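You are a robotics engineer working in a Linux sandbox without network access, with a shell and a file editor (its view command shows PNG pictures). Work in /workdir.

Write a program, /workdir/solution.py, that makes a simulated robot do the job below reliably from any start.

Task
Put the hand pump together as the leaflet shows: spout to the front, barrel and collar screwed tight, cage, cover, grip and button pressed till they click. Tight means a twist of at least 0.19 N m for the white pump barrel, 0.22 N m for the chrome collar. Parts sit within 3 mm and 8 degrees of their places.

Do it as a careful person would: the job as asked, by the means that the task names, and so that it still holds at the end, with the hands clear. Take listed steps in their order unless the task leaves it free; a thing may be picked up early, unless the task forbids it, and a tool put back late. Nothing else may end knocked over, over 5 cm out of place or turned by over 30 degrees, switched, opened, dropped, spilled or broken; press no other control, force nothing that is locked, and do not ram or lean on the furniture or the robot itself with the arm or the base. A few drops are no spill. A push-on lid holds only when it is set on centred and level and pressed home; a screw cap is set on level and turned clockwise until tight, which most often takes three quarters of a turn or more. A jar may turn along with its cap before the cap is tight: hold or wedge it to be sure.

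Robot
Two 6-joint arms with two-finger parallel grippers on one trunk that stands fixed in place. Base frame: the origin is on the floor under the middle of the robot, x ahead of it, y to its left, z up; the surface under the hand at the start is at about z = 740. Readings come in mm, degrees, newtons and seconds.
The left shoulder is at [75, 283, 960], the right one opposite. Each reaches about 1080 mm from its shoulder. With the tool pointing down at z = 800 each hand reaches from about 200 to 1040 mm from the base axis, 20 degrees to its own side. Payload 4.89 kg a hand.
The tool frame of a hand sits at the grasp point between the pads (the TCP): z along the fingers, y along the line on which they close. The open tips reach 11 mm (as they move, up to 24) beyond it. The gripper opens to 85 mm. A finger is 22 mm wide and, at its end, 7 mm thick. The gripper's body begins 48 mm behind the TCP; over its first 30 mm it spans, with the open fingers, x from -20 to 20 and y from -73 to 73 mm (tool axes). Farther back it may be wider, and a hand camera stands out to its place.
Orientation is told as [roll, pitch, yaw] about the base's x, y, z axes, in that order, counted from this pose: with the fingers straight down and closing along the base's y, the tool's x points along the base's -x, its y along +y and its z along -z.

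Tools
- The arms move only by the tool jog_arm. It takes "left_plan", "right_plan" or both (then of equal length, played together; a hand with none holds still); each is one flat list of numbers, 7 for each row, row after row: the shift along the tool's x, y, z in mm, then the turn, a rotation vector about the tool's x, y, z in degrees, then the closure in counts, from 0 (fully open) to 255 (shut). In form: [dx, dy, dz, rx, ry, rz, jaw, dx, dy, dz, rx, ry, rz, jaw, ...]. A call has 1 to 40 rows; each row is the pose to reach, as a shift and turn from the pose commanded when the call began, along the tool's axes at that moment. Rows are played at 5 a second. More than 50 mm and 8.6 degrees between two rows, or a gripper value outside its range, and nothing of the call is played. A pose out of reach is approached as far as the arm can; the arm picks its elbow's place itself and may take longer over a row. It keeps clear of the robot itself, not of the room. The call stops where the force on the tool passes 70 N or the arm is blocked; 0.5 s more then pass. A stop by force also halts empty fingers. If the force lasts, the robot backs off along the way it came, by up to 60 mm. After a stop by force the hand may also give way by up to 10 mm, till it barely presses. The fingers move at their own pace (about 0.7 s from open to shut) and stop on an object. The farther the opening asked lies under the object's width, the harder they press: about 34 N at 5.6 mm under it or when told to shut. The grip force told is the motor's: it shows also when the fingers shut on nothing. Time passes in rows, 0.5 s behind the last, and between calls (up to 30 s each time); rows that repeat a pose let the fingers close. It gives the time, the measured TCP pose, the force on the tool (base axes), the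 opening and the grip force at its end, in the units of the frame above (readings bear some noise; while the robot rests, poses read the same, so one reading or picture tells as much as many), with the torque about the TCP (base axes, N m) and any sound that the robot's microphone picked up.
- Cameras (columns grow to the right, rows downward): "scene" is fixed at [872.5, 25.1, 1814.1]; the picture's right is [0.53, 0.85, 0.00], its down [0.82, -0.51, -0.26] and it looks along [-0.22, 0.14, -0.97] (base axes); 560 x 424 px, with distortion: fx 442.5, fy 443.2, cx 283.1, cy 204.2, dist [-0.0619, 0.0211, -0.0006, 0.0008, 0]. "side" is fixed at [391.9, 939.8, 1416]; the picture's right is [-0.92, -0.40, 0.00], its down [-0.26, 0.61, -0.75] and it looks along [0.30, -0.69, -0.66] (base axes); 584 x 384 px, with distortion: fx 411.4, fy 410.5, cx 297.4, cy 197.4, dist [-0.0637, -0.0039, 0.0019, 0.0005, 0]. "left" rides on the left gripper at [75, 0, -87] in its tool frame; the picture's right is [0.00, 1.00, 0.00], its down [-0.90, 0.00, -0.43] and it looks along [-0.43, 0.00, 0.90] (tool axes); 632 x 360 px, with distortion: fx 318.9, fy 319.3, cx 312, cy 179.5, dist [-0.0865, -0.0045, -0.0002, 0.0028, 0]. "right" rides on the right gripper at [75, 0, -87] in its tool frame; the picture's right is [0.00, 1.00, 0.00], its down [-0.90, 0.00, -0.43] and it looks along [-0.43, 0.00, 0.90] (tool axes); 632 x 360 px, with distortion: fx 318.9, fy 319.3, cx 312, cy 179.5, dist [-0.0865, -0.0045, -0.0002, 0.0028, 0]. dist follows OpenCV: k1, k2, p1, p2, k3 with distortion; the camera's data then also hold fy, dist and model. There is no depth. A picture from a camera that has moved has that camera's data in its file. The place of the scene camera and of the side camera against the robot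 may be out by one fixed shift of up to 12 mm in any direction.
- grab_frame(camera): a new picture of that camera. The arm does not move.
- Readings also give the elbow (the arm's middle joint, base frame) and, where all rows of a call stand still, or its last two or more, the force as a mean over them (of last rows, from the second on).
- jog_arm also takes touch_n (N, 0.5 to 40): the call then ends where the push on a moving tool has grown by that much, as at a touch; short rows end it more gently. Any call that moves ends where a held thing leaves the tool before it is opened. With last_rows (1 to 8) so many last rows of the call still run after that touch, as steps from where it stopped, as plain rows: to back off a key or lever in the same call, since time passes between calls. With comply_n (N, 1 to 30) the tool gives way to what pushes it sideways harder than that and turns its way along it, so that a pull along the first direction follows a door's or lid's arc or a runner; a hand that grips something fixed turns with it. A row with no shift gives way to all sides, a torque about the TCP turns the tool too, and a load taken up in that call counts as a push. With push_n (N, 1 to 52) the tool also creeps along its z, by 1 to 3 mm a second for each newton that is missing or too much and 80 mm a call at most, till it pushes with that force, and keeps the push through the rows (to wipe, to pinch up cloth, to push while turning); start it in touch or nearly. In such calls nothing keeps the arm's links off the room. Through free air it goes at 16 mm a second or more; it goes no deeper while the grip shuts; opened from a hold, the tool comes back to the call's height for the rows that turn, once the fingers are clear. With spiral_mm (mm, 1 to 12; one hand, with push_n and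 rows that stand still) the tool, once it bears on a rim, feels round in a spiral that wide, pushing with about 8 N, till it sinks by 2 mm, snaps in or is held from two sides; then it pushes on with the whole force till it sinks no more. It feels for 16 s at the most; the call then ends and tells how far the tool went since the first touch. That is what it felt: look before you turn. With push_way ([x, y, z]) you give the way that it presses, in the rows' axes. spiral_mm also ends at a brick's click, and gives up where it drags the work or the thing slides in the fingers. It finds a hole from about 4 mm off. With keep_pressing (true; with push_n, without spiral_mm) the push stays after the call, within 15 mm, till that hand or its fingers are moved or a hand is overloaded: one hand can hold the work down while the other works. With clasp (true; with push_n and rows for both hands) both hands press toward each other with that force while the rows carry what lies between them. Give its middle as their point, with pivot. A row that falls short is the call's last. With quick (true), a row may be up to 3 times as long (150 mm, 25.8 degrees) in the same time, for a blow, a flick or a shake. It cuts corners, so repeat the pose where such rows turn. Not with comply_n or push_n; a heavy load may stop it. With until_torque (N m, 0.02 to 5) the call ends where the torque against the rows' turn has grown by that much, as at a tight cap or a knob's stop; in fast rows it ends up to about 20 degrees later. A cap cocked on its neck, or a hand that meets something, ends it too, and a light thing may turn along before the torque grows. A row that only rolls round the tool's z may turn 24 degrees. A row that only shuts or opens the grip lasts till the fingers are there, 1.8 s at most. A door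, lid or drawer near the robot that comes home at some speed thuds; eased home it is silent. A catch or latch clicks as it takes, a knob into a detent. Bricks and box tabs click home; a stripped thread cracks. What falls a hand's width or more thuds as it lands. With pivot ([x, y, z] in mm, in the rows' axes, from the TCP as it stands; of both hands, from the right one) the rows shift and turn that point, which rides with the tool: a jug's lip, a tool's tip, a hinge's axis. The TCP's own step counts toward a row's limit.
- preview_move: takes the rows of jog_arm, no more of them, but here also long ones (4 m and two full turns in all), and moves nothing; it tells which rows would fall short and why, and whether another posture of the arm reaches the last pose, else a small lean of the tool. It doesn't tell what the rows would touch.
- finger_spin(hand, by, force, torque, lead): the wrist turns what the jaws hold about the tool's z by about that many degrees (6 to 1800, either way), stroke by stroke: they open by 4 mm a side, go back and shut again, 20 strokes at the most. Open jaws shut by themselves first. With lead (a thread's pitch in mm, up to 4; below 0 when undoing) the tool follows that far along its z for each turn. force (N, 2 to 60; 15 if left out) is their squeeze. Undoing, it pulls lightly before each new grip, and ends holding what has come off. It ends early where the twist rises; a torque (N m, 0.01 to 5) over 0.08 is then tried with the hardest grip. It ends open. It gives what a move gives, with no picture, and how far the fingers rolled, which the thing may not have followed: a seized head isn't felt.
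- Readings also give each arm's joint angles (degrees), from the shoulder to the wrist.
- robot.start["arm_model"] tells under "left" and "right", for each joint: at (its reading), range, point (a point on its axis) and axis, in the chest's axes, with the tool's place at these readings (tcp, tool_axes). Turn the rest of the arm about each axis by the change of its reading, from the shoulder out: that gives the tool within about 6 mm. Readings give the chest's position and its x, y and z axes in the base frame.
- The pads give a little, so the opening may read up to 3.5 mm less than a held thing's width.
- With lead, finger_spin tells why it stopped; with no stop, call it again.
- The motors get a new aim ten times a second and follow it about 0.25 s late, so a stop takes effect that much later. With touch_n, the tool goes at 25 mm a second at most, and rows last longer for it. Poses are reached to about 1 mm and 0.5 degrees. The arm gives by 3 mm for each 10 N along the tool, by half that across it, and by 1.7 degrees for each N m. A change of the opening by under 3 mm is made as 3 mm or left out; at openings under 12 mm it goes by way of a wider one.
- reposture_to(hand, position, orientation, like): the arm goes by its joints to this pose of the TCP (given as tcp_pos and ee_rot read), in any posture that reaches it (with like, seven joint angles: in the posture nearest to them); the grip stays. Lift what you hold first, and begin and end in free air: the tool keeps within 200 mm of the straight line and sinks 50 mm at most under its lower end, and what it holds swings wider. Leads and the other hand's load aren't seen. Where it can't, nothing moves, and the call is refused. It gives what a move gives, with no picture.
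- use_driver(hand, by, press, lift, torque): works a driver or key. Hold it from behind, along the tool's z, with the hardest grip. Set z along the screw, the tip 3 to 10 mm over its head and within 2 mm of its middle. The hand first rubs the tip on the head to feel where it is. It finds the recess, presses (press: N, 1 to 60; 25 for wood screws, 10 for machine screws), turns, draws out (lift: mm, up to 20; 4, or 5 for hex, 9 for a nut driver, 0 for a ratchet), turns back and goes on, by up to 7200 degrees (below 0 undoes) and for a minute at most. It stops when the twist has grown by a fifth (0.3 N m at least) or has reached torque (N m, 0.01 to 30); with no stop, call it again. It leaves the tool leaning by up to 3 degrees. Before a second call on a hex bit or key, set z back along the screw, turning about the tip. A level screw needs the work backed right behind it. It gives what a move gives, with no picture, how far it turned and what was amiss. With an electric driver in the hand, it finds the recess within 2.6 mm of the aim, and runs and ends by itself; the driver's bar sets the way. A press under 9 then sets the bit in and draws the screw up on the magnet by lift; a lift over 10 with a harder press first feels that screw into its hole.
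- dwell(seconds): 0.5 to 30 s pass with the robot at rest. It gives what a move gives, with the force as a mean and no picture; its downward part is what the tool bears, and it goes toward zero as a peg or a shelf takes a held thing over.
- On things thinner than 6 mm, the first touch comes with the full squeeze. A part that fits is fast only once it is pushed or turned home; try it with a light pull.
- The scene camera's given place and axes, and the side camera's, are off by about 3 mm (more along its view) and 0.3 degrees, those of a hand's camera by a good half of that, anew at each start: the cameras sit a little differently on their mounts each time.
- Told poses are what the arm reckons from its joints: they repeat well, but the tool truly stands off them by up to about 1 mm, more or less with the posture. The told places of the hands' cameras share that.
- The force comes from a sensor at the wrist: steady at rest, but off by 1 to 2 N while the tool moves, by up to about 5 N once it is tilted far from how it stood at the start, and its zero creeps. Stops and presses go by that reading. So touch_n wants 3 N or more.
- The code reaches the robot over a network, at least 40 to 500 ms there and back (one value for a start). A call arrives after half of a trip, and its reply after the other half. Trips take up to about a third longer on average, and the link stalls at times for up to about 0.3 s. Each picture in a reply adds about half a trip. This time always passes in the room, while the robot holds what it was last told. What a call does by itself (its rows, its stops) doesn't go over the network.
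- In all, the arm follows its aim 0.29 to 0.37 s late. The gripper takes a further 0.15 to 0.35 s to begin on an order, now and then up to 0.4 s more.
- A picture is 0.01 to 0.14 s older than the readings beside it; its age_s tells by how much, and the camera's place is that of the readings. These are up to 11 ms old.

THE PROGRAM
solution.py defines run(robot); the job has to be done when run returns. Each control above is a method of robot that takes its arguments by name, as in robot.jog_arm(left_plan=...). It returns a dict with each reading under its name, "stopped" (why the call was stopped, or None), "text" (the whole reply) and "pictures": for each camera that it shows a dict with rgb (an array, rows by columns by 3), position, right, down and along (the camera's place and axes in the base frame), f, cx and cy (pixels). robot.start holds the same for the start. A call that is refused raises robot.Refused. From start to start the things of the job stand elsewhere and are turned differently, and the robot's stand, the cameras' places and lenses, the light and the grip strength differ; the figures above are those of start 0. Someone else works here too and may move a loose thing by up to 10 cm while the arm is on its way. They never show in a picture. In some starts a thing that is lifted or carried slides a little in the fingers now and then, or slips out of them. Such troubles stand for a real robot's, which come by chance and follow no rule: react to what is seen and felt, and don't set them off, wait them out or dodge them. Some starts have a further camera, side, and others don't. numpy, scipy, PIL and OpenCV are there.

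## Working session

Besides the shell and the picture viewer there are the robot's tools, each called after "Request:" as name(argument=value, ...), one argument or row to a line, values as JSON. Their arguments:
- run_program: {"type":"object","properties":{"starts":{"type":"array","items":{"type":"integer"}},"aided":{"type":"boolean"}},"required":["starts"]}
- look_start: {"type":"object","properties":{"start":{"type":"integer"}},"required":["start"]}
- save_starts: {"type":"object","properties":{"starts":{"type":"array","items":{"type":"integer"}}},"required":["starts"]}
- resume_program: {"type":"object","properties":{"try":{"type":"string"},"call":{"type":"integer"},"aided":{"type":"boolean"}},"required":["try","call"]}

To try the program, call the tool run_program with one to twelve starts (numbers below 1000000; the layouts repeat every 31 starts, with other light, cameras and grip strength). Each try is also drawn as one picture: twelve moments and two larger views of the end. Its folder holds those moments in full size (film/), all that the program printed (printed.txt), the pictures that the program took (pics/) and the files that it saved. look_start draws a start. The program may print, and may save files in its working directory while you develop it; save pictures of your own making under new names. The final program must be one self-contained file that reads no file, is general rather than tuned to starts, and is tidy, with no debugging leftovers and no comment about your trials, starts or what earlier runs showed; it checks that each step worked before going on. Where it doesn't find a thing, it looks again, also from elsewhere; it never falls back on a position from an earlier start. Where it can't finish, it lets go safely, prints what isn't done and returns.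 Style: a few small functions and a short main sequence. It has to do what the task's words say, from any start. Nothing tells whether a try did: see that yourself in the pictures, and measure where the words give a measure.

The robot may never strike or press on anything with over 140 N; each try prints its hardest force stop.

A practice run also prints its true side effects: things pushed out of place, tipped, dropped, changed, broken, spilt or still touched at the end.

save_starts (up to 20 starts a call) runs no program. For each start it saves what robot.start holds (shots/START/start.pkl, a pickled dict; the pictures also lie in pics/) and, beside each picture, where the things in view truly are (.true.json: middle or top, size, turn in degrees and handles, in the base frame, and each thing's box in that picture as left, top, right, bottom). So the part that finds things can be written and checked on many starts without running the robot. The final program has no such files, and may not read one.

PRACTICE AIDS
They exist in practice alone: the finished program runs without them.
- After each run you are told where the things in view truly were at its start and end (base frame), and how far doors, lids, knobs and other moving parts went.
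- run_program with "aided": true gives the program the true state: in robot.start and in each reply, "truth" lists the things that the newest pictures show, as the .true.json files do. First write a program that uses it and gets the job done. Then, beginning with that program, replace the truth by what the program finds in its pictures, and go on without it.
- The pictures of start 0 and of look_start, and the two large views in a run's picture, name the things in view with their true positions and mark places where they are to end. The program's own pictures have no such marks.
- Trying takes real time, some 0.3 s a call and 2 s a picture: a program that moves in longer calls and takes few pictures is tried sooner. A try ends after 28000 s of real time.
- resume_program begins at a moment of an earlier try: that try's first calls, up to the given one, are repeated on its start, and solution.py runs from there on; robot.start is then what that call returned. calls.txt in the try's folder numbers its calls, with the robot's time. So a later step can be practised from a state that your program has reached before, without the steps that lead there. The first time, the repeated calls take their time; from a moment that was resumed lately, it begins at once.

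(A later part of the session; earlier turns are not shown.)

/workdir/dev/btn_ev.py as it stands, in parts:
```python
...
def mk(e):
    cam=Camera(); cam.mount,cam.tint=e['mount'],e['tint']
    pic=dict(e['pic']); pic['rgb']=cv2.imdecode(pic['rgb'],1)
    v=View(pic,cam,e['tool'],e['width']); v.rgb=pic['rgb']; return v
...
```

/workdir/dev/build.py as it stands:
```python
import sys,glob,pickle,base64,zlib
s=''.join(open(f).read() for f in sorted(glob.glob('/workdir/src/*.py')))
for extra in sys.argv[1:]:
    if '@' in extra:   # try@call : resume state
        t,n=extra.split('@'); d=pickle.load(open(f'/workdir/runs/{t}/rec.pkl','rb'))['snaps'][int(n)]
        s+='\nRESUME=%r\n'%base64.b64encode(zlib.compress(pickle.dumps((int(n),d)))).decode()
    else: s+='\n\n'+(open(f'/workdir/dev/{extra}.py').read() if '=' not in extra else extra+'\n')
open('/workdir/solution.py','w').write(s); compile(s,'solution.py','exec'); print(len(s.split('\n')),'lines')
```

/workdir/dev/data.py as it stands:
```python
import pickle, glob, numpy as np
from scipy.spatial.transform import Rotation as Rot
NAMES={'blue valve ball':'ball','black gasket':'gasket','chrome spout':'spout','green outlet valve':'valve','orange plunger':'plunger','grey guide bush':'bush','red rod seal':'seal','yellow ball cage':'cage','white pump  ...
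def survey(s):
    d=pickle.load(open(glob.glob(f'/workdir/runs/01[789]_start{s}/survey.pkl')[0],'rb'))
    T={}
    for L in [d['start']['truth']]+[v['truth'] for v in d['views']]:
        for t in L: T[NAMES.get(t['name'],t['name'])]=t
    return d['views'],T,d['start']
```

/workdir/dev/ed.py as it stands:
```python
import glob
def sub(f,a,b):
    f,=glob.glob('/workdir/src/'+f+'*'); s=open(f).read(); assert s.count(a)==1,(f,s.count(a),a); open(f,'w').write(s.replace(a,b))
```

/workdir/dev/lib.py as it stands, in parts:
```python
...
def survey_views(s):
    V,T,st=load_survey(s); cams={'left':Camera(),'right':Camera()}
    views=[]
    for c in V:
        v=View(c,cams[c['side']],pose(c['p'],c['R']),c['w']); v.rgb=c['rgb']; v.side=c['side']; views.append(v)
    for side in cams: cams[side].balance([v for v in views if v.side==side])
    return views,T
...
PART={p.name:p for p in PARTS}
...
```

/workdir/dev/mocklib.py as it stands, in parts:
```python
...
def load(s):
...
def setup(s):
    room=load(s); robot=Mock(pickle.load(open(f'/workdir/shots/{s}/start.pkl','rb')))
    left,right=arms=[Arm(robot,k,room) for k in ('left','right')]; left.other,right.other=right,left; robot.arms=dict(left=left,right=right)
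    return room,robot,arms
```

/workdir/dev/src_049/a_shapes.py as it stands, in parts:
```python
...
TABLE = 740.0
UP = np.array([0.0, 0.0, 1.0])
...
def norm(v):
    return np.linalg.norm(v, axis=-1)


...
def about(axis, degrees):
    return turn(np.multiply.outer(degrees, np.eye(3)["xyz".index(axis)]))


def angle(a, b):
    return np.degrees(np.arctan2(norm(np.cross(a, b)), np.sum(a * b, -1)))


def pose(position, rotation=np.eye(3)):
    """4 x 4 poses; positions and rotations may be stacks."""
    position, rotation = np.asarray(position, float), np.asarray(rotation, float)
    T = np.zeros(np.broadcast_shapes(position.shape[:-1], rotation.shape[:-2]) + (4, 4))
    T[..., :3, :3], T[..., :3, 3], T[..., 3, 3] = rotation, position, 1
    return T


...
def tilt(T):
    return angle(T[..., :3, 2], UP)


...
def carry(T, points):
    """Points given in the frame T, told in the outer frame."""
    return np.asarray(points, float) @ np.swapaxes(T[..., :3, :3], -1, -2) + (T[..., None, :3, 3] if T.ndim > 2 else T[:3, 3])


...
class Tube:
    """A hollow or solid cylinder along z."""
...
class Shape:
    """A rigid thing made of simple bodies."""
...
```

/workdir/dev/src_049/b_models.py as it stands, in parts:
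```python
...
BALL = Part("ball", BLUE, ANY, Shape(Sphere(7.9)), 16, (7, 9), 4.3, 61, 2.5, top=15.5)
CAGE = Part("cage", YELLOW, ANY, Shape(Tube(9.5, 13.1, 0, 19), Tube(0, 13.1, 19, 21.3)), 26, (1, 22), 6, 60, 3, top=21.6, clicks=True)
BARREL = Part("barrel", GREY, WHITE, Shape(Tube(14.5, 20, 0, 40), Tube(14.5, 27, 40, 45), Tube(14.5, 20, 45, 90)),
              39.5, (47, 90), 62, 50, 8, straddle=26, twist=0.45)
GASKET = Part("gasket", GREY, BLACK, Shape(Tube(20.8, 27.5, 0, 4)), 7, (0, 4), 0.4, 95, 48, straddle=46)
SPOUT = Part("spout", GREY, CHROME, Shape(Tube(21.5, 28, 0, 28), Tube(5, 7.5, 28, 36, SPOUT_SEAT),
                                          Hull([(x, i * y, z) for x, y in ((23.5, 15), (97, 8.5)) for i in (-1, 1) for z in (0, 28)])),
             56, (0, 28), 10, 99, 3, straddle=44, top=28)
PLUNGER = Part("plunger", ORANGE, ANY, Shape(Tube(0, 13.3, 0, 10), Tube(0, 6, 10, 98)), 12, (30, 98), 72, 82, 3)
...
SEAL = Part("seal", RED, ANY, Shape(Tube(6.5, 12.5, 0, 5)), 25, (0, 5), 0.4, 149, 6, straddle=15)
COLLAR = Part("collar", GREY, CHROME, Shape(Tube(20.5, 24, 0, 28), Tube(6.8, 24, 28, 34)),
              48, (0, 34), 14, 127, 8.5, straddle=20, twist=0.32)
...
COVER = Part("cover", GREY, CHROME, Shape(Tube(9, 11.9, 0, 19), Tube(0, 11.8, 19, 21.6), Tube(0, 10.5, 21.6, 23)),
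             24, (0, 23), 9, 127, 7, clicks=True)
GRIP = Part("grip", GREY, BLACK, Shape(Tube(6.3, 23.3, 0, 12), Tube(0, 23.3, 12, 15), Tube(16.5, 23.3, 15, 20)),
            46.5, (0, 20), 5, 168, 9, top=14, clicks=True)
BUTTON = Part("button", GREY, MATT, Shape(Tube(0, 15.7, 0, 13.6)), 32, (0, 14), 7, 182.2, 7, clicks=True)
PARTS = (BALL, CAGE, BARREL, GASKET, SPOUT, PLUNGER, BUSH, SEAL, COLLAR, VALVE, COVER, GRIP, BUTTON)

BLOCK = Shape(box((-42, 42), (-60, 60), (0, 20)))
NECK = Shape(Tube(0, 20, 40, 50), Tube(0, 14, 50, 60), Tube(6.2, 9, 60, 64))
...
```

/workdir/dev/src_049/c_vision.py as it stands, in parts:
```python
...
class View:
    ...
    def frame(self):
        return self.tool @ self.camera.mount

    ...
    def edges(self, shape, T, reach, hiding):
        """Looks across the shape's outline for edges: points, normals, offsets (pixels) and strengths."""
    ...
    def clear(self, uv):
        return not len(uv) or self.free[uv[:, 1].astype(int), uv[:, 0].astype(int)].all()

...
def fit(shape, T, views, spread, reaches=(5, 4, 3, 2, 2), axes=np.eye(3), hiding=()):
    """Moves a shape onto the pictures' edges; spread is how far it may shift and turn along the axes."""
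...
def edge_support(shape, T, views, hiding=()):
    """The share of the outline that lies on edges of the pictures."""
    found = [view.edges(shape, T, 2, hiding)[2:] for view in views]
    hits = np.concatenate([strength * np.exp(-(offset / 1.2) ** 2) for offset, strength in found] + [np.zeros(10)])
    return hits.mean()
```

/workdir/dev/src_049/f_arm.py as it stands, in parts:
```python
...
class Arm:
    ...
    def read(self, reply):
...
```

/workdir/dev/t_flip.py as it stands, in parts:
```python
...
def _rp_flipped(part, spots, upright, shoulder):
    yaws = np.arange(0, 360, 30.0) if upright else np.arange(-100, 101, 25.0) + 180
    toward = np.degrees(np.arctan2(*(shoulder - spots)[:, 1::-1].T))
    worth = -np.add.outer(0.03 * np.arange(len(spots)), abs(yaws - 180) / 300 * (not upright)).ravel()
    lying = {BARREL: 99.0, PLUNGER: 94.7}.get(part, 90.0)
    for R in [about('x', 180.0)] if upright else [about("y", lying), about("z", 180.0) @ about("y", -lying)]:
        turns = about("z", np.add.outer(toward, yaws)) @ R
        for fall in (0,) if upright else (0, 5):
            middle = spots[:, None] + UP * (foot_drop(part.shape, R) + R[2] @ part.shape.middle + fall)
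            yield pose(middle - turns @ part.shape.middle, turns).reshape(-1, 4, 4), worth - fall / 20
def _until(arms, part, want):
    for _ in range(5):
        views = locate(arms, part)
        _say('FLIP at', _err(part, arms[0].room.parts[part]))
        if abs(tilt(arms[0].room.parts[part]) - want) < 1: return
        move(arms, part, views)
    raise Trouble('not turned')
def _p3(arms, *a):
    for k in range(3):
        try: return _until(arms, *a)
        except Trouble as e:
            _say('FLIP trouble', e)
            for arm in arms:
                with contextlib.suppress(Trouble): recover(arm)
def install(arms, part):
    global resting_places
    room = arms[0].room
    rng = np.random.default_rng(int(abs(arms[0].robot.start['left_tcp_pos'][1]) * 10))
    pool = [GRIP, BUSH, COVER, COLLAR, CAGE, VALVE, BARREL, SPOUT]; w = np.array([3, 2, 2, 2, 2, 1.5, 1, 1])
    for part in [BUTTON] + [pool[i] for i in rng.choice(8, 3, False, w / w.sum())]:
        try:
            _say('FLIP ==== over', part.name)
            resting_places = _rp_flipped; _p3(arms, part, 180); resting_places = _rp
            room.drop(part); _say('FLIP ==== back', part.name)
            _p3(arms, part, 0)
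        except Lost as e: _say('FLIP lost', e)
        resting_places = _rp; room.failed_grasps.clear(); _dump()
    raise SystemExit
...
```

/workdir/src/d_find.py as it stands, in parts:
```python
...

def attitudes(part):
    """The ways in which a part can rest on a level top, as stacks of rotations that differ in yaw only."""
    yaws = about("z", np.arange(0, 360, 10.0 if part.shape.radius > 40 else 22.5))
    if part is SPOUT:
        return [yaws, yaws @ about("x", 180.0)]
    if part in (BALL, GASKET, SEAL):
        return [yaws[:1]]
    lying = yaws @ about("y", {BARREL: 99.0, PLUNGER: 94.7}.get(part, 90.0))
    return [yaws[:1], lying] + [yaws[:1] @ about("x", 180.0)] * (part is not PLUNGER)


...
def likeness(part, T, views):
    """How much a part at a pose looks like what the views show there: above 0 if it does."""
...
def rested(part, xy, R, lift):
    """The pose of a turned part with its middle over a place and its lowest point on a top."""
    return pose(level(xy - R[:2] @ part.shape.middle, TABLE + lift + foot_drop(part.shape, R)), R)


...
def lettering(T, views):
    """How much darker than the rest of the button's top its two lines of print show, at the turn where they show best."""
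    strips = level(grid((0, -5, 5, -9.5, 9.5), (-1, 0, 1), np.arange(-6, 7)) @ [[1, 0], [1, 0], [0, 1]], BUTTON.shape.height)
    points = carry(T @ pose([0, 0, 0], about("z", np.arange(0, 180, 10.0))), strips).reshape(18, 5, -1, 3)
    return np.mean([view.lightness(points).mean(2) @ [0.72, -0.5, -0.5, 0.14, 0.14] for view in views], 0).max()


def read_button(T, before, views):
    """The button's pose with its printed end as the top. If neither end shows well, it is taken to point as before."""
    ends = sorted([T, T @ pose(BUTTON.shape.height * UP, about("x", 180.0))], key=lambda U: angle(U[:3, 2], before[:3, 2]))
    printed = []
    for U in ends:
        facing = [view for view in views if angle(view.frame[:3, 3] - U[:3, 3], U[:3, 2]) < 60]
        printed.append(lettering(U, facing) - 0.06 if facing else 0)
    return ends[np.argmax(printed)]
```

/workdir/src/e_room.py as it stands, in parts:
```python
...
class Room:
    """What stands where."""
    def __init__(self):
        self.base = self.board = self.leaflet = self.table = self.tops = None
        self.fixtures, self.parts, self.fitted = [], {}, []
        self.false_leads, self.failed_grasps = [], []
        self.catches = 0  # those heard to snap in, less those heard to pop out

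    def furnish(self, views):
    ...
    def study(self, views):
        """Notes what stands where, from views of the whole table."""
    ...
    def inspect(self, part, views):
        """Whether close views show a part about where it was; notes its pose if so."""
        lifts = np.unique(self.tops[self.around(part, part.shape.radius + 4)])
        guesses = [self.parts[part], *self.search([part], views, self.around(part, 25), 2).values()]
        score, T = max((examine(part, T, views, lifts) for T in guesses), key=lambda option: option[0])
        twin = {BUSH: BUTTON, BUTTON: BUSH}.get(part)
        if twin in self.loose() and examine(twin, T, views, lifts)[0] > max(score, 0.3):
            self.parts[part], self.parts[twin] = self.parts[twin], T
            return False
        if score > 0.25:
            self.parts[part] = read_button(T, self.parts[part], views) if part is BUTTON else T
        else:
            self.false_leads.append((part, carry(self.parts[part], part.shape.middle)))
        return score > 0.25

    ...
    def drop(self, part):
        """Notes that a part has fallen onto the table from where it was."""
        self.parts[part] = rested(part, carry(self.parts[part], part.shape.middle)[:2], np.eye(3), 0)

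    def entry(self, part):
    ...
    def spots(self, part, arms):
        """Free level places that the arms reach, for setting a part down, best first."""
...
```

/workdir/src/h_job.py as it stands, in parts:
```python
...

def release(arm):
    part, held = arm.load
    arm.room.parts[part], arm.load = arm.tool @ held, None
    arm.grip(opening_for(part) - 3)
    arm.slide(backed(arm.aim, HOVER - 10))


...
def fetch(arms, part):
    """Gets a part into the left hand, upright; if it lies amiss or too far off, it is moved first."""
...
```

View /tmp/s.png

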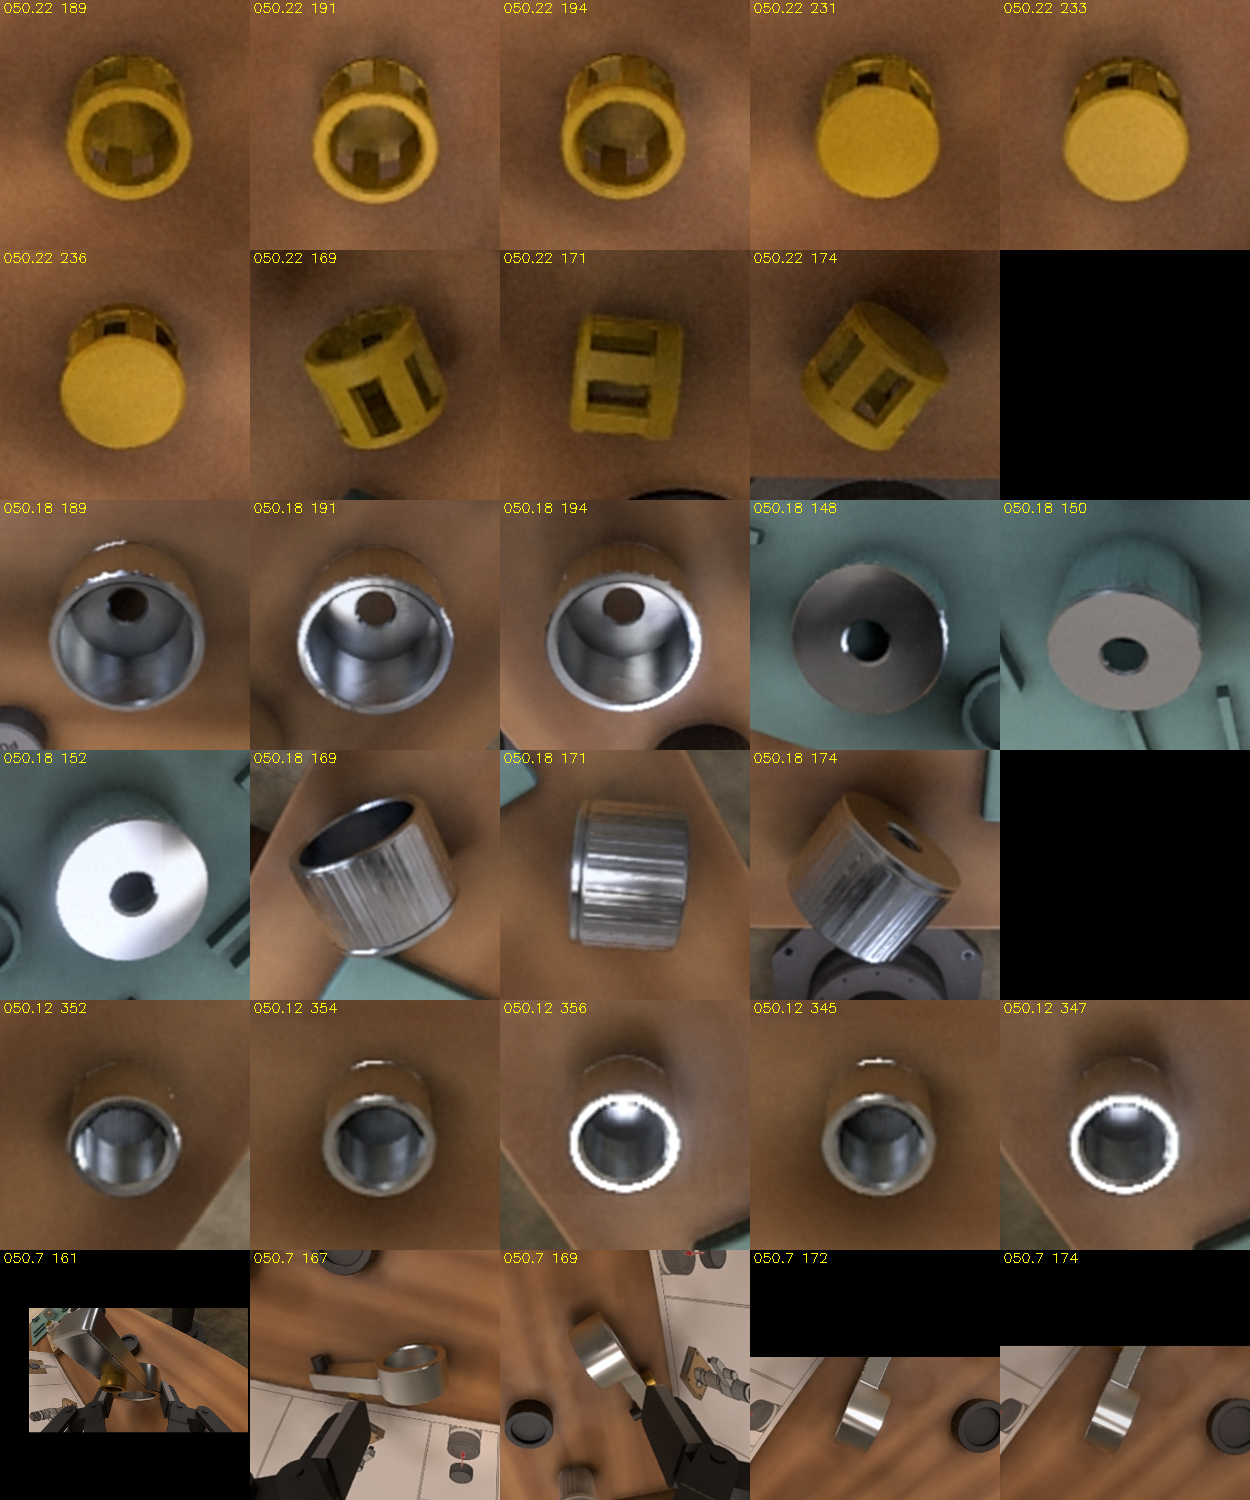

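```bash
cd /workdir/dev; cat > ends_data.py <<'E'
from lib import *
import re
out=[]
for f in sorted(glob.glob('/workdir/runs/0[345]*/rec.pkl')):
    run=f.split('/')[-2]
    if int(run[:3])<36: continue
    try: d=pickle.load(open(f,'rb'))
    except Exception as e: continue
    info={e['n']:e for e in d['views']}; ns=sorted(info)
    for m in re.finditer(r'\[(\d+) \d+s\] located (\w+) at .*? tilt ([\d.]+) err \[(.*?)\] true tilt (\d+)',open(f.replace('rec.pkl','log.txt')).read()):
        n,name,tl,err,tt=int(m[1]),m[2],float(m[3]),np.array(m[4].split(),float),int(m[5])
        if name in('ball','gasket','seal','spout','plunger') or n not in info or norm(err)>3 or ns.index(n)+1>=len(ns): continue
        i=ns.index(n); es=[info[k] for k in ns[i-2:i+1]]
        if any(e['by']!='look_at' for e in es) or name not in info[ns[i+1]]['parts']: continue
        T=info[ns[i+1]]['parts'][name]
        if abs(tilt(T)-tl)>1: continue
        out.append(dict(run=run,n=n,name=name,T=T,tt=tt,before=info[n]['parts'].get(name),es=[{k:e[k] for k in('pic','tool','width','mount','tint')} for e in es]))
pickle.dump(out,open('ends.pkl','wb')); import collections
print(len(out),sorted(collections.Counter((o['name'],round(o['tt']/90)) for o in out).items()))
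E
python3 ends_data.py
cat > ends_ev.py <<'E'
from btn_ev import *
D=pickle.load(open('ends.pkl','rb'))
def flipped(part,T): return T@pose(part.shape.height*UP,about('x',180.0))
def hits(shape,T,views):
    return np.concatenate([s*np.exp(-(o/1.2)**2) for o,s in (v.edges(shape,T,2,())[2:] for v in views)])
res=[]
for d in D[int(sys.argv[1])::2]:
    p=PART[d['name']]; views=[mk(e) for e in d['es']]; T=d['T']
    if abs(tilt(T)-d['tt'])>120: T=flipped(p,T)
    agree=None
    if 60<d['tt']<120 and d['before'] is not None: agree=angle(T[:3,2],d['before'][:3,2])
    Us=[fit(p.shape,U,views,(1,1,.01,.001,.001,3),(2,2)) for U in (T,flipped(p,T))]
    H=[hits(p.shape,U,views) for U in Us]
    res.append(dict(name=d['name'],run=d['run'],n=d['n'],tt=d['tt'],agree=agree,S=[h.sum() for h in H],N=[len(h) for h in H],L=[likeness(p,U,views) for U in Us]))
pickle.dump(res,open(f'/tmp/ends{sys.argv[1]}.pkl','wb'))
E
python3 ends_ev.py 0 & python3 ends_ev.py 1; wait
cat > ends_sum.py <<'E'
import pickle,numpy as np,sys
R=sum((pickle.load(open(f'/tmp/ends{k}.pkl','rb')) for k in (0,1)),[])
for name in ('cage','collar','cover','grip','bush','valve','barrel'):
    for k in (0,1,2):
        r=[x for x in R if x['name']==name and round(x['tt']/90)==k]
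        if not r: continue
        S,N,L=(np.array([x[q] for x in r]) for q in 'SNL')
        out=f'{name:7s}{k} n{len(r):3d} dL {np.percentile(L[:,0]-L[:,1],[0,50]).round(2)} '
        for b in (.2,.3,.4,.5):
            e=((S-b*N)@[1,-1])/N.mean(1); out+=f' b{b} {np.percentile(e,[0,50]).round(2)}'
        print(out, [round(x['agree']) for x in r if x['agree'] is not None and x['agree']>40])
E
python3 ends_sum.py
```

```text
566 [(('barrel', 0), 45), (('barrel', 1), 23), (('barrel', 2), 2), (('bush', 0), 65), (('bush', 1), 4), (('bush', 2), 2), (('button', 0), 65), (('button', 1), 17), (('button', 2), 8), (('cage', 0), 42), (('cage', 1), 6), (('cage', 2), 4), (('collar', 0), 51), (('collar', 1), 10), (('collar', 2), 5), (('cover', 0), 49), (('cover', 1), 11), (('cover', 2), 4), (('grip', 0), 41), (('grip', 1), 14), (('grip', 2), 6), (('valve', 0), 56), (('valve', 1), 35), (('valve', 2), 1)]
cage   0 n 42 dL [0.2  0.24]  b0.2 [0.03 0.06] b0.3 [0.07 0.11] b0.4 [0.12 0.15] b0.5 [0.16 0.19] []
cage   1 n  6 dL [-0.02  0.06]  b0.2 [-0.06  0.06] b0.3 [-0.06  0.06] b0.4 [-0.06  0.06] b0.5 [-0.06  0.06] [179, 179, 90]
cage   2 n  4 dL [-0.1  -0.09]  b0.2 [0.09 0.09] b0.3 [0.04 0.05] b0.4 [0.   0.01] b0.5 [-0.04 -0.03] []
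collar 0 n 51 dL [0.01 0.17]  b0.2 [0.06 0.1 ] b0.3 [0.1  0.14] b0.4 [0.14 0.18] b0.5 [0.18 0.22] []
collar 1 n 10 dL [-0.2   0.31]  b0.2 [-0.09  0.07] b0.3 [-0.09  0.07] b0.4 [-0.08  0.07] b0.5 [-0.07  0.06] [178, 179]
collar 2 n  5 dL [-0.03 -0.  ]  b0.2 [0.07 0.09] b0.3 [0.03 0.05] b0.4 [-0.01  0.01] b0.5 [-0.05 -0.03] []
cover  0 n 49 dL [0.25 0.45]  b0.2 [0.27 0.34] b0.3 [0.26 0.33] b0.4 [0.25 0.32] b0.5 [0.24 0.31] []
cover  1 n 11 dL [0.26 0.28]  b0.2 [0.14 0.2 ] b0.3 [0.14 0.2 ] b0.4 [0.14 0.19] b0.5 [0.14 0.19] [90, 98, 98, 97]
cover  2 n  4 dL [0.03 0.15]  b0.2 [-0.04  0.02] b0.3 [-0.03  0.03] b0.4 [-0.02  0.04] b0.5 [-0.01  0.05] []
grip   0 n 41 dL [0.05 0.11]  b0.2 [0.12 0.22] b0.3 [0.09 0.19] b0.4 [0.06 0.16] b0.5 [0.03 0.13] []
grip   1 n 14 dL [0.02 0.09]  b0.2 [0.01 0.05] b0.3 [0.02 0.05] b0.4 [0.02 0.05] b0.5 [0.03 0.06] []
grip   2 n  6 dL [0.15 0.21]  b0.2 [0.06 0.09] b0.3 [0.09 0.12] b0.4 [0.12 0.15] b0.5 [0.15 0.18] []
bush   0 n 65 dL [0.24 0.46]  b0.2 [0.16 0.24] b0.3 [0.2  0.29] b0.4 [0.25 0.33] b0.5 [0.29 0.38] []
bush   1 n  4 dL [0.43 0.44]  b0.2 [0.3  0.33] b0.3 [0.3  0.33] b0.4 [0.31 0.33] b0.5 [0.31 0.33] []
bush   2 n  2 dL [0.35 0.36]  b0.2 [0.35 0.35] b0.3 [0.3 0.3] b0.4 [0.26 0.26] b0.5 [0.21 0.21] []
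valve  0 n 56 dL [0.07 0.29]  b0.2 [0.13 0.33] b0.3 [0.13 0.32] b0.4 [0.13 0.31] b0.5 [0.12 0.3 ] []
valve  1 n 35 dL [0.25 0.31]  b0.2 [0.21 0.26] b0.3 [0.21 0.26] b0.4 [0.21 0.26] b0.5 [0.21 0.26] [90, 90, 90]
valve  2 n  1 dL [0.41 0.41]  b0.2 [0.18 0.18] b0.3 [0.19 0.19] b0.4 [0.2 0.2] b0.5 [0.21 0.21] []
barrel 0 n 45 dL [0.05 0.12]  b0.2 [0.06 0.09] b0.3 [0.06 0.09] b0.4 [0.06 0.09] b0.5 [0.06 0.09] []
barrel 1 n 23 dL [0.1  0.14]  b0.2 [0.08 0.13] b0.3 [0.08 0.13] b0.4 [0.08 0.13] b0.5 [0.08 0.13] []
barrel 2 n  2 dL [0.1 0.1]  b0.2 [0.07 0.08] b0.3 [0.07 0.08] b0.4 [0.07 0.08] b0.5 [0.07 0.08] []
```

```bash
cd /workdir/dev; cat > ends_ev.py <<'E'
from btn_ev import *
D=pickle.load(open('ends.pkl','rb'))
def flipped(part,T): return T@pose(part.shape.height*UP,about('x',180.0))
res=[]
for d in D[int(sys.argv[1])::2]:
    p=PART[d['name']]
    if p not in (CAGE,COLLAR,COVER,GRIP): continue
    views=[mk(e) for e in d['es']]; T=d['T']
    if abs(tilt(T)-d['tt'])>120: T=flipped(p,T)
    agree=None
    if 60<d['tt']<120 and d['before'] is not None:
        agree=angle(T[:3,2],d['before'][:3,2])
        if agree>150: T=flipped(p,T)
    H=p.shape.height
    rims=[(b.inner,z) for b in p.shape.bodies for z in (b.low,b.high) if b.inner and z in (0,H)]
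    for right,U in ((1,T),(0,flipped(p,T))):
        for r,z in rims:
            for v in views:
                a=angle(v.frame[:3,3]-carry(U,[0,0,z]),U[:3,2]*(1 if z else -1))
                if a<80:
                    res.append(dict(name=p.name,run=d['run'],n=d['n'],tt=d['tt'],right=right,r=r,a=a,s=[edge_support(Shape(Tube(0,r+dr,z,z+.01)),U,[v]) for dr in (-.6,-.3,0,.3,.6)]))
pickle.dump(res,open(f'/tmp/ends{sys.argv[1]}.pkl','wb'))
E
python3 ends_ev.py 0 & python3 ends_ev.py 1; wait
cat > ends_sum.py <<'E'
import pickle,numpy as np,sys
R=sum((pickle.load(open(f'/tmp/ends{k}.pkl','rb')) for k in (0,1)),[])
for name,r in sorted({(x['name'],x['r']) for x in R}):
    for lo,hi in ((0,45),(45,68),(68,80)):
        for right in (1,0):
            X=[x for x in R if (x['name'],x['r'],x['right'])==(name,r,right) and lo<=x['a']<hi]
            if X: S=np.array([x['s'] for x in X]); print(name,r,(lo,hi),'RIGHT' if right else 'wrong',len(X),np.percentile(S[:,2],[0,10,50,90,100]).round(2),'by dr',S.mean(0).round(2))
E
python3 ends_sum.py
```

```text
cage 9.5 (0, 45) RIGHT 12 [0.39 0.4  0.44 0.48 0.51] by dr [0.21 0.25 0.45 0.7  0.78]
cage 9.5 (0, 45) wrong 126 [0.01 0.01 0.04 0.08 0.13] by dr [0.05 0.05 0.05 0.04 0.04]
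cage 9.5 (68, 80) RIGHT 6 [0.16 0.21 0.38 0.61 0.63] by dr [0.27 0.34 0.4  0.47 0.51]
cage 9.5 (68, 80) wrong 6 [0.16 0.17 0.43 0.65 0.65] by dr [0.3  0.36 0.42 0.47 0.5 ]
collar 6.8 (0, 45) RIGHT 153 [0.28 0.34 0.41 0.53 0.67] by dr [0.41 0.4  0.43 0.51 0.57]
collar 6.8 (0, 45) wrong 15 [0.13 0.15 0.2  0.28 0.32] by dr [0.18 0.2  0.21 0.22 0.22]
collar 6.8 (68, 80) RIGHT 5 [0.39 0.4  0.49 0.65 0.69] by dr [0.41 0.46 0.51 0.55 0.56]
collar 6.8 (68, 80) wrong 10 [0.06 0.07 0.22 0.6  0.7 ] by dr [0.28 0.3  0.3  0.28 0.27]
collar 20.5 (0, 45) RIGHT 15 [0.35 0.41 0.45 0.55 0.7 ] by dr [0.41 0.44 0.47 0.52 0.55]
collar 20.5 (0, 45) wrong 153 [0.01 0.03 0.06 0.15 0.21] by dr [0.07 0.07 0.08 0.07 0.07]
collar 20.5 (68, 80) RIGHT 10 [0.02 0.05 0.58 0.76 0.8 ] by dr [0.41 0.46 0.47 0.42 0.37]
collar 20.5 (68, 80) wrong 5 [0.05 0.06 0.09 0.13 0.15] by dr [0.07 0.08 0.09 0.11 0.14]
cover 9 (0, 45) RIGHT 12 [0.36 0.39 0.45 0.58 0.63] by dr [0.46 0.49 0.47 0.46 0.51]
cover 9 (0, 45) wrong 145 [0.   0.01 0.03 0.08 0.25] by dr [0.05 0.04 0.04 0.06 0.15]
cover 9 (45, 68) wrong 2 [0.04 0.04 0.05 0.06 0.06] by dr [0.02 0.02 0.05 0.1  0.21]
cover 9 (68, 80) RIGHT 9 [0.22 0.49 0.65 0.67 0.67] by dr [0.55 0.59 0.59 0.55 0.5 ]
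cover 9 (68, 80) wrong 11 [0.05 0.14 0.22 0.34 0.37] by dr [0.11 0.16 0.22 0.3  0.4 ]
grip 6.3 (0, 45) RIGHT 18 [0.27 0.32 0.38 0.5  0.51] by dr [0.45 0.47 0.4  0.33 0.37]
grip 6.3 (0, 45) wrong 122 [0.01 0.02 0.04 0.12 0.25] by dr [0.06 0.06 0.06 0.06 0.06]
grip 6.3 (45, 68) RIGHT 2 [0.27 0.27 0.29 0.3  0.3 ] by dr [0.18 0.2  0.29 0.39 0.51]
grip 6.3 (45, 68) wrong 2 [0.05 0.07 0.15 0.23 0.25] by dr [0.12 0.14 0.15 0.15 0.15]
grip 6.3 (68, 80) RIGHT 12 [0.22 0.28 0.44 0.6  0.61] by dr [0.33 0.37 0.44 0.52 0.59]
grip 6.3 (68, 80) wrong 13 [0.15 0.17 0.24 0.35 0.43] by dr [0.27 0.26 0.25 0.24 0.24]
grip 16.5 (0, 45) RIGHT 122 [0.29 0.38 0.54 0.63 0.75] by dr [0.45 0.52 0.53 0.49 0.46]
grip 16.5 (0, 45) wrong 18 [0.01 0.03 0.07 0.15 0.17] by dr [0.08 0.08 0.08 0.08 0.08]
grip 16.5 (45, 68) RIGHT 2 [0.18 0.2  0.28 0.36 0.38] by dr [0.21 0.23 0.28 0.33 0.36]
grip 16.5 (45, 68) wrong 2 [0.08 0.09 0.11 0.13 0.13] by dr [0.09 0.1  0.11 0.12 0.13]
grip 16.5 (68, 80) RIGHT 13 [0.27 0.34 0.45 0.54 0.55] by dr [0.34 0.39 0.43 0.47 0.48]
grip 16.5 (68, 80) wrong 12 [0.02 0.03 0.11 0.2  0.35] by dr [0.13 0.13 0.13 0.13 0.13]
```

```bash
cd /workdir; python3 - <<'E'
import sys; sys.path.insert(0,'dev')
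from ed import sub
s=open('src/d_find.py').read()
s=s[:s.index('def read_button')]+'''def end_marks(part, T, views):
    """Above 0 if the views that face a part's ends show there what they should: the mouth of a bore, or print."""
    marks = 0
    for z, way, body in ((0, -1, part.shape.bodies[0]), (part.shape.height, 1, part.shape.bodies[-1])):
        facing = [view for view in views if angle(view.frame[:3, 3] - carry(T, z * UP), way * T[:3, 2]) < 60]
        if facing and body.inner:
            marks += edge_support(Shape(Tube(0, body.inner, z, z + 0.01)), T, facing) - 0.25
        if facing and part is BUTTON and way > 0:
            marks += lettering(T, facing) - 0.06
    return marks


def right_way(part, T, views, way):
    """A pose, or the same end for end: as the marks on the ends say, or else with the top the way that is expected."""
    ends = T, T @ pose(part.shape.height * UP, about("x", 180.0))
    return max(ends, key=lambda U: end_marks(part, U, views) + 0.01 * U[:3, 2] @ way) if part in DRUMS else T
'''
open('src/d_find.py','w').write(s)
sub('e_','''read_button(T, self.parts[part], views) if part is BUTTON else T''','''right_way(part, T, views, self.laid.get(part, T)[:3, 2])''')
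sub('e_','''        self.false_leads, self.failed_grasps = [], []
''','''        self.false_leads, self.failed_grasps = [], []
        self.laid = {}  # the poses in which parts were set down
''')
sub('e_','''from where it was."""
''','''from where it was."""
        self.laid.pop(part, None)
''')
sub('h_','''4, 9)
    release(arm)
''','''4, 9)
    arm.room.laid[arm.load[0]] = place
    release(arm)
''')
sub('b_','Tube(9.5, 13.1, 0, 19)','Tube(10.1, 13.1, 0, 19)')
sub('b_','''GRIP, BUTTON)
''','''GRIP, BUTTON)
DRUMS = (CAGE, COLLAR, COVER, GRIP, BUTTON)  # these have the same outline either way up
''')
sub('d_','''def attitudes(part):''','''def on_side(part):
    """The two ways in which a part lies on its side with its top toward x. The spout's arm slopes down to the ground."""
    return about("y", {BARREL: 99.0, PLUNGER: 94.7}.get(part, 90.0)) @ about("z", [-78.5, 78.5] if part is SPOUT else [0.0, 180])


def attitudes(part):''')
sub('d_','''    if part is SPOUT:
        return [yaws, yaws @ about("x", 180.0)]
    if part in (BALL, GASKET, SEAL):
        return [yaws[:1]]
    lying = yaws @ about("y", {BARREL: 99.0, PLUNGER: 94.7}.get(part, 90.0))
    return [yaws[:1], lying] + [yaws[:1] @ about("x", 180.0)] * (part is not PLUNGER)''','''    if part is SPOUT:
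        return [yaws @ R for R in (np.eye(3), *on_side(part), about("y", 174.0))]
    if part in (BALL, GASKET, SEAL):
        return [yaws[:1]]
    return [yaws[:1], yaws @ on_side(part)[0]] + [yaws[:1] @ about("x", 180.0)] * (part is not PLUNGER)''')
sub('g_','''    lying = {BARREL: 99.0, PLUNGER: 94.7}.get(part, 90.0)
    for R in [np.eye(3)] if upright else [about("y", lying), about("z", 180.0) @ about("y", -lying)]:''','''    for R in [np.eye(3)] if upright else on_side(part):''')
E
cd dev; cat > ends_ev2.py <<'E'
from btn_ev import *
D=pickle.load(open('ends.pkl','rb'))
def flipped(part,T): return T@pose(part.shape.height*UP,about('x',180.0))
R={}
for d in D:
    p=PART[d['name']]
    if p not in DRUMS: continue
    views=[mk(e) for e in d['es']]; T=d['T']
    if abs(tilt(T)-d['tt'])>120: T=flipped(p,T)
    R.setdefault((p.name,round(d['tt']/90)),[]).append(end_marks(p,T,views)-end_marks(p,flipped(p,T),views))
for k,r in sorted(R.items()): print(k,len(r),np.percentile(r,[0,10,50,100]).round(2))
for a in (174,186):
    R=about('y',float(a)); z=SPOUT.shape.corners@R[2]; print(a,SPOUT.shape.corners[z<z.min()+1.2].round(1).tolist())
for R in on_side(SPOUT):
    z=SPOUT.shape.corners@R[2]; print(z.min(),SPOUT.shape.corners[z<z.min()+1.2].round(1).tolist())
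E
python3 ends_ev2.py &
cat > flip_mock2.py <<'E'
exec(open('/workdir/dev/mocklib.py').read())
p=SPOUT
for s in map(int,sys.argv[1:]):
    out=[]
    for k,yaw in ((1,0),(2,9),(1,18),(2,27),(3,3),(3,21)):
        room,robot,arms=setup(s); LOGS.clear(); t0=time.time()
        spot=room.spots(p,[arms[0]])[0]
        room.parts[p]=rested(p,spot[:2],attitudes(p)[k][yaw],spot[2]-TABLE)
        try: fetch(arms,p)
        except Trouble as e: LOGS.append(f'!!{e}')
        out.append(f'{k},{yaw}:'+','.join(LOGS)+' cpu%.0f'%(time.time()-t0))
    print(s,*out,sep='\n   ',flush=True)
E
python3 flip_mock2.py 7 3; wait
```

```text
('button', 0) 65 [0.13 0.15 0.18 0.24]
('button', 1) 17 [0. 0. 0. 0.]
('button', 2) 8 [0.05 0.06 0.06 0.06]
('cage', 0) 42 [0.15 0.16 0.21 0.24]
('cage', 1) 6 [0. 0. 0. 0.]
('cage', 2) 4 [0.53 0.54 0.58 0.61]
('collar', 0) 51 [0.27 0.32 0.38 0.48]
('collar', 1) 10 [0. 0. 0. 0.]
('collar', 2) 5 [0.19 0.22 0.27 0.3 ]
('cover', 0) 49 [0.11 0.19 0.22 0.24]
('cover', 1) 11 [0. 0. 0. 0.]
('cover', 2) 4 [0.2  0.21 0.25 0.3 ]
('grip', 0) 41 [0.29 0.38 0.49 0.69]
('grip', 1) 14 [0. 0. 0. 0.]
('grip', 2) 6 [0.23 0.24 0.37 0.51]
174 [[62.5, 0.0, 36.0], [61.5, 3.7, 36.0], [58.8, 6.5, 36.0], [55.0, 7.5, 36.0], [51.2, 6.5, 36.0], [51.2, -6.5, 36.0], [55.0, -7.5, 36.0], [58.8, -6.5, 36.0], [61.5, -3.8, 36.0]]
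186 [[-24.2, 14.0, 28.0], [-28.0, 0.0, 28.0], [-24.2, -14.0, 28.0], [58.8, 6.5, 36.0], [55.0, 7.5, 36.0], [51.2, 6.5, 36.0], [48.5, 3.7, 36.0], [47.5, 0.0, 36.0], [48.5, -3.7, 36.0], [51.2, -6.5, 36.0], [55.0, -7.5, 36.0], [58.8, -6.5, 36.0]]
-27.668049627745173 [[14.0, 24.2, 0.0], [0.0, 28.0, 0.0], [14.0, 24.2, 28.0], [0.0, 28.0, 28.0], [97.0, 8.5, 0.0], [97.0, 8.5, 28.0]]
-27.668049627745173 [[-0.0, -28.0, 0.0], [14.0, -24.2, 0.0], [-0.0, -28.0, 28.0], [14.0, -24.2, 28.0], [97.0, -8.5, 0.0], [97.0, -8.5, 28.0]]
7
   1,0:l34/90,l49/52,l0/0 cpu15
   2,9:!!there is no way to take the spout cpu9
   1,18:l49/52,l0/0 cpu9
   2,27:r49/52,l0/0 cpu7
   3,3:l41/135,l54/45,l0/0 cpu9
   3,21:l41/135,l54/45,l0/0 cpu11
3
   1,0:l34/90,l49/52,l0/0 cpu9
   2,9:!!there is no way to take the spout cpu4
   1,18:l49/52,l0/0 cpu5
   2,27:l49/52,l0/0 cpu5
   3,3:l48/128,l54/45,l0/0 cpu7
   3,21:l41/135,l54/45,l0/0 cpu9
```

```bash
cd /workdir; python3 - <<'E'
import sys; sys.path.insert(0,'dev')
from ed import sub
sub('d_','about("y", 174.0)','about("y", 186.0)')
E
cat dev/mkrooms.py dev/par.sh; cp -r dev/rooms dev/rooms_bak
```

```text
import sys; sys.path[:0]=['/workdir/dev']
from lib import *
for s in (range(int(sys.argv[1]),31,2) if len(sys.argv)==2 else map(int,sys.argv[2:])):
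    t0=time.time(); views,T=survey_views(s); room=Room(); room.furnish(views); views=[room.hide(v) for v in views]
    for count in (3,6):
        todo=[p for p in PARTS if p not in room.parts]
        if todo: room.parts.update(room.search(todo,views,room.table,count))
    out=[]
    for p in PARTS:
        t=T[p.name]
        if p not in room.parts: out.append(p.name+' MISSING'); continue
        U=room.parts[p]; e=carry(U,p.shape.middle)-t['centre']; tl=tilt(U)
        if norm(e)>5 or (abs(tl-t['tilt'])>30 and p is not BALL): out.append(f"{p.name} e{norm(e):.0f} t{tl:.0f}/{t['tilt']}")
    print(s,round(time.time()-t0),*out,sep=' | ',flush=True)
    pickle.dump(dict(base=room.base,leaflet=room.leaflet,table=room.table,tops=room.tops,fixtures=[([b.corners if isinstance(b,Hull) else (b.inner,b.outer,b.low,b.high) for b in sh.bodies],U) for sh,U in room.fixtures],parts={p.name:U for p,U in room.parts.items()},truth=T),open(f'/workdir/dev/rooms/full{s}.pkl','wb'))
#!/bin/bash
export OMP_NUM_THREADS=1 OPENBLAS_NUM_THREADS=1
python3 "$@" 0 > /tmp/o0 2>&1 & python3 "$@" 1 > /tmp/o1 2>&1; wait; cat /tmp/o0 /tmp/o1 > /tmp/o; grep -v '^#' /tmp/o | sort -n -u | cut -c1-330
```

```bash
cd /workdir; time bash dev/par.sh dev/mkrooms.py
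```

```text
0 | 15 | cover MISSING
1 | 15
2 | 14
3 | 14
4 | 14 | button e8 t173/25
5 | 14
6 | 15
7 | 15
8 | 14
9 | 14 | plunger e6 t95/95 | cover e2 t7/89
10 | 14
11 | 14
12 | 13 | valve e2 t176/0
13 | 14
14 | 14 | cover e6 t6/21
15 | 14
16 | 14 | spout e5 t3/0 | valve e6 t5/0 | button e4 t175/0
17 | 13
18 | 14
19 | 13
20 | 13 | bush e2 t178/27 | cover e2 t4/90
21 | 13 | plunger e7 t1/0
22 | 14
23 | 13 | button e7 t3/28
24 | 14 | ball e5 t0/0
25 | 14
26 | 14
27 | 14 | bush e6 t4/22
28 | 13
29 | 14 | button e6 t169/28
30 | 16
real	3m44.148s
user	6m51.134s
sys	0m18.206s
```

```bash
cd /workdir/dev; python3 - <<'E'
from lib import *
print('cover' in pickle.load(open('rooms_bak/full0.pkl','rb'))['parts'])
views,T=survey_views(0); room=Room(); room.study(views); print(len(room.parts), carry(room.parts[COVER],COVER.shape.middle), T['cover']['centre'])
E
rm -rf rooms; mv rooms_bak rooms
python3 - <<'E'
s=open('/workdir/dev/t_flip.py').read()
s=s.replace('''    lying = {BARREL: 99.0, PLUNGER: 94.7}.get(part, 90.0)
    for R in [about('x', 180.0)] if upright else [about("y", lying), about("z", 180.0) @ about("y", -lying)]:''','''    for R in [attitudes(part)[-1][0]] if upright else on_side(part):''')
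s=s.replace('- want) < 1: return','- want) < (10 if want else 1): return')
s=s.replace('''    for part in [BUTTON] + [pool[i] for i in rng.choice(8, 3, False, w / w.sum())]:''','''    for part in [SPOUT, CAGE, COLLAR, COVER]:''')
s=s.replace('for k in range(3):','for k in range(2):')
open('/workdir/dev/t_flip.py','w').write(s)
E
cd ..; python3 dev/build.py debug t_flip
```

```text
False
13 [ 692.29 -157.99  754.12] [691.0, -155.0, 752.0]
1899 lines
```

Request:
run_program(
  starts=[22,18,12,7,3,29],
  aided=true,
)

```text
start 22: the program ran to its end; ended at 1959 s after 768 calls; force stops 0; side effects: none; picture: runs/051_start22/film.png
truly, at the start (base frame, mm): blue valve ball middle [932.0, -104.0, 756.0], turned 147.0 degrees; black gasket middle [652.0, 70.0, 742.0], turned -112.0 degrees; chrome spout middle [680.0, 402.0, 758.0], turned -102.0 degrees; green outlet valve middle [730.0, 22.0, 749.0], turned 141.0 degrees; orange plunger middle [991.0, 97.0, 789.0], turned 96.0 degrees; grey guide bush middle [848.0, -302.0, 748.0], turned -179.0 degrees; red rod seal middle [877.0, 58.0, 742.0], turned -100.0 degrees; yellow ball cage middle [673.0, -140.0, 759.0], turned -8.0 degrees; white pump barrel middle [673.0, 169.0, 785.0], turned -122.0 degrees; chrome valve cover middle [743.0, -232.0, 759.0], turned 165.0 degrees; chrome collar middle [824.0, -80.0, 765.0], turned -90.0 degrees; black ribbed grip middle [671.0, 310.0, 750.0], turned -71.0 degrees; grey grip button middle [829.0, -160.0, 763.0], turned -90.0 degrees
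truly, at the end (base frame, mm):

start 18: the simulator could not run this start; take another

start 12: the simulator could not run this start; take another

start 7: the program ran to its end; ended at 1612 s after 539 calls; force stops 0; side effects: none; picture: runs/051_start7/film.png
truly, at the start (base frame, mm): blue valve ball middle [832.0, -264.0, 756.0], turned 101.0 degrees; black gasket middle [890.0, 7.0, 742.0], turned -83.0 degrees; chrome spout middle [655.0, 388.0, 758.0], turned -77.0 degrees; green outlet valve middle [735.0, -252.0, 757.0], turned 148.0 degrees; orange plunger middle [911.0, -163.0, 789.0], turned 41.0 degrees; grey guide bush middle [605.0, -266.0, 756.0], turned 84.0 degrees; red rod seal middle [657.0, -6.0, 742.0], turned -42.0 degrees; yellow ball cage middle [600.0, -181.0, 759.0], turned -45.0 degrees; white pump barrel middle [668.0, 193.0, 785.0], turned -83.0 degrees; chrome valve cover middle [671.0, -211.0, 759.0], turned 37.0 degrees; chrome collar middle [738.0, -105.0, 765.0], turned 96.0 degrees; black ribbed grip middle [642.0, 294.0, 750.0], turned -134.0 degrees; grey grip button middle [749.0, -164.0, 763.0], turned -90.0 degrees; small draining board middle [714.0, -159.0, 750.0], turned -90.0 degrees; hand pump leaflet middle [878.0, 330.0, 873.0], turned -86.0 degrees
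truly, at the end (base frame, mm): blue valve ball middle [832.0, -264.0, 756.0], turned 101.0 degrees; black gasket middle [890.0, 7.0, 742.0], turned -83.0 degrees; chrome spout middle [690.0, 418.0, 761.0], turned 170.0 degrees; green outlet valve middle [735.0, -252.0, 757.0], turned 148.0 degrees; orange plunger middle [911.0, -163.0, 789.0], turned 41.0 degrees; grey guide bush middle [605.0, -266.0, 756.0], turned 84.0 degrees; red rod seal middle [657.0, -6.0, 742.0], turned -42.0 degrees; yellow ball cage middle [613.0, -137.0, 759.0], turned -84.0 degrees; white pump barrel middle [643.0, 169.0, 767.0], turned -67.0 degrees; chrome valve cover middle [588.0, 8.0, 751.0], turned 64.0 degrees; chrome collar middle [722.0, 265.0, 757.0], turned 8.0 degrees; black ribbed grip middle [642.0, 294.0, 750.0], turned -134.0 degrees; grey grip button middle [749.0, -164.0, 763.0], turned -90.0 degrees; small draining board middle [714.0, -159.0, 750.0], turned -90.0 degrees; hand pump leaflet middle [879.0, 330.0, 873.0], turned -86.0 degrees

start 3: the simulator could not run this start; take another

start 29: the simulator could not run this start; take another
```

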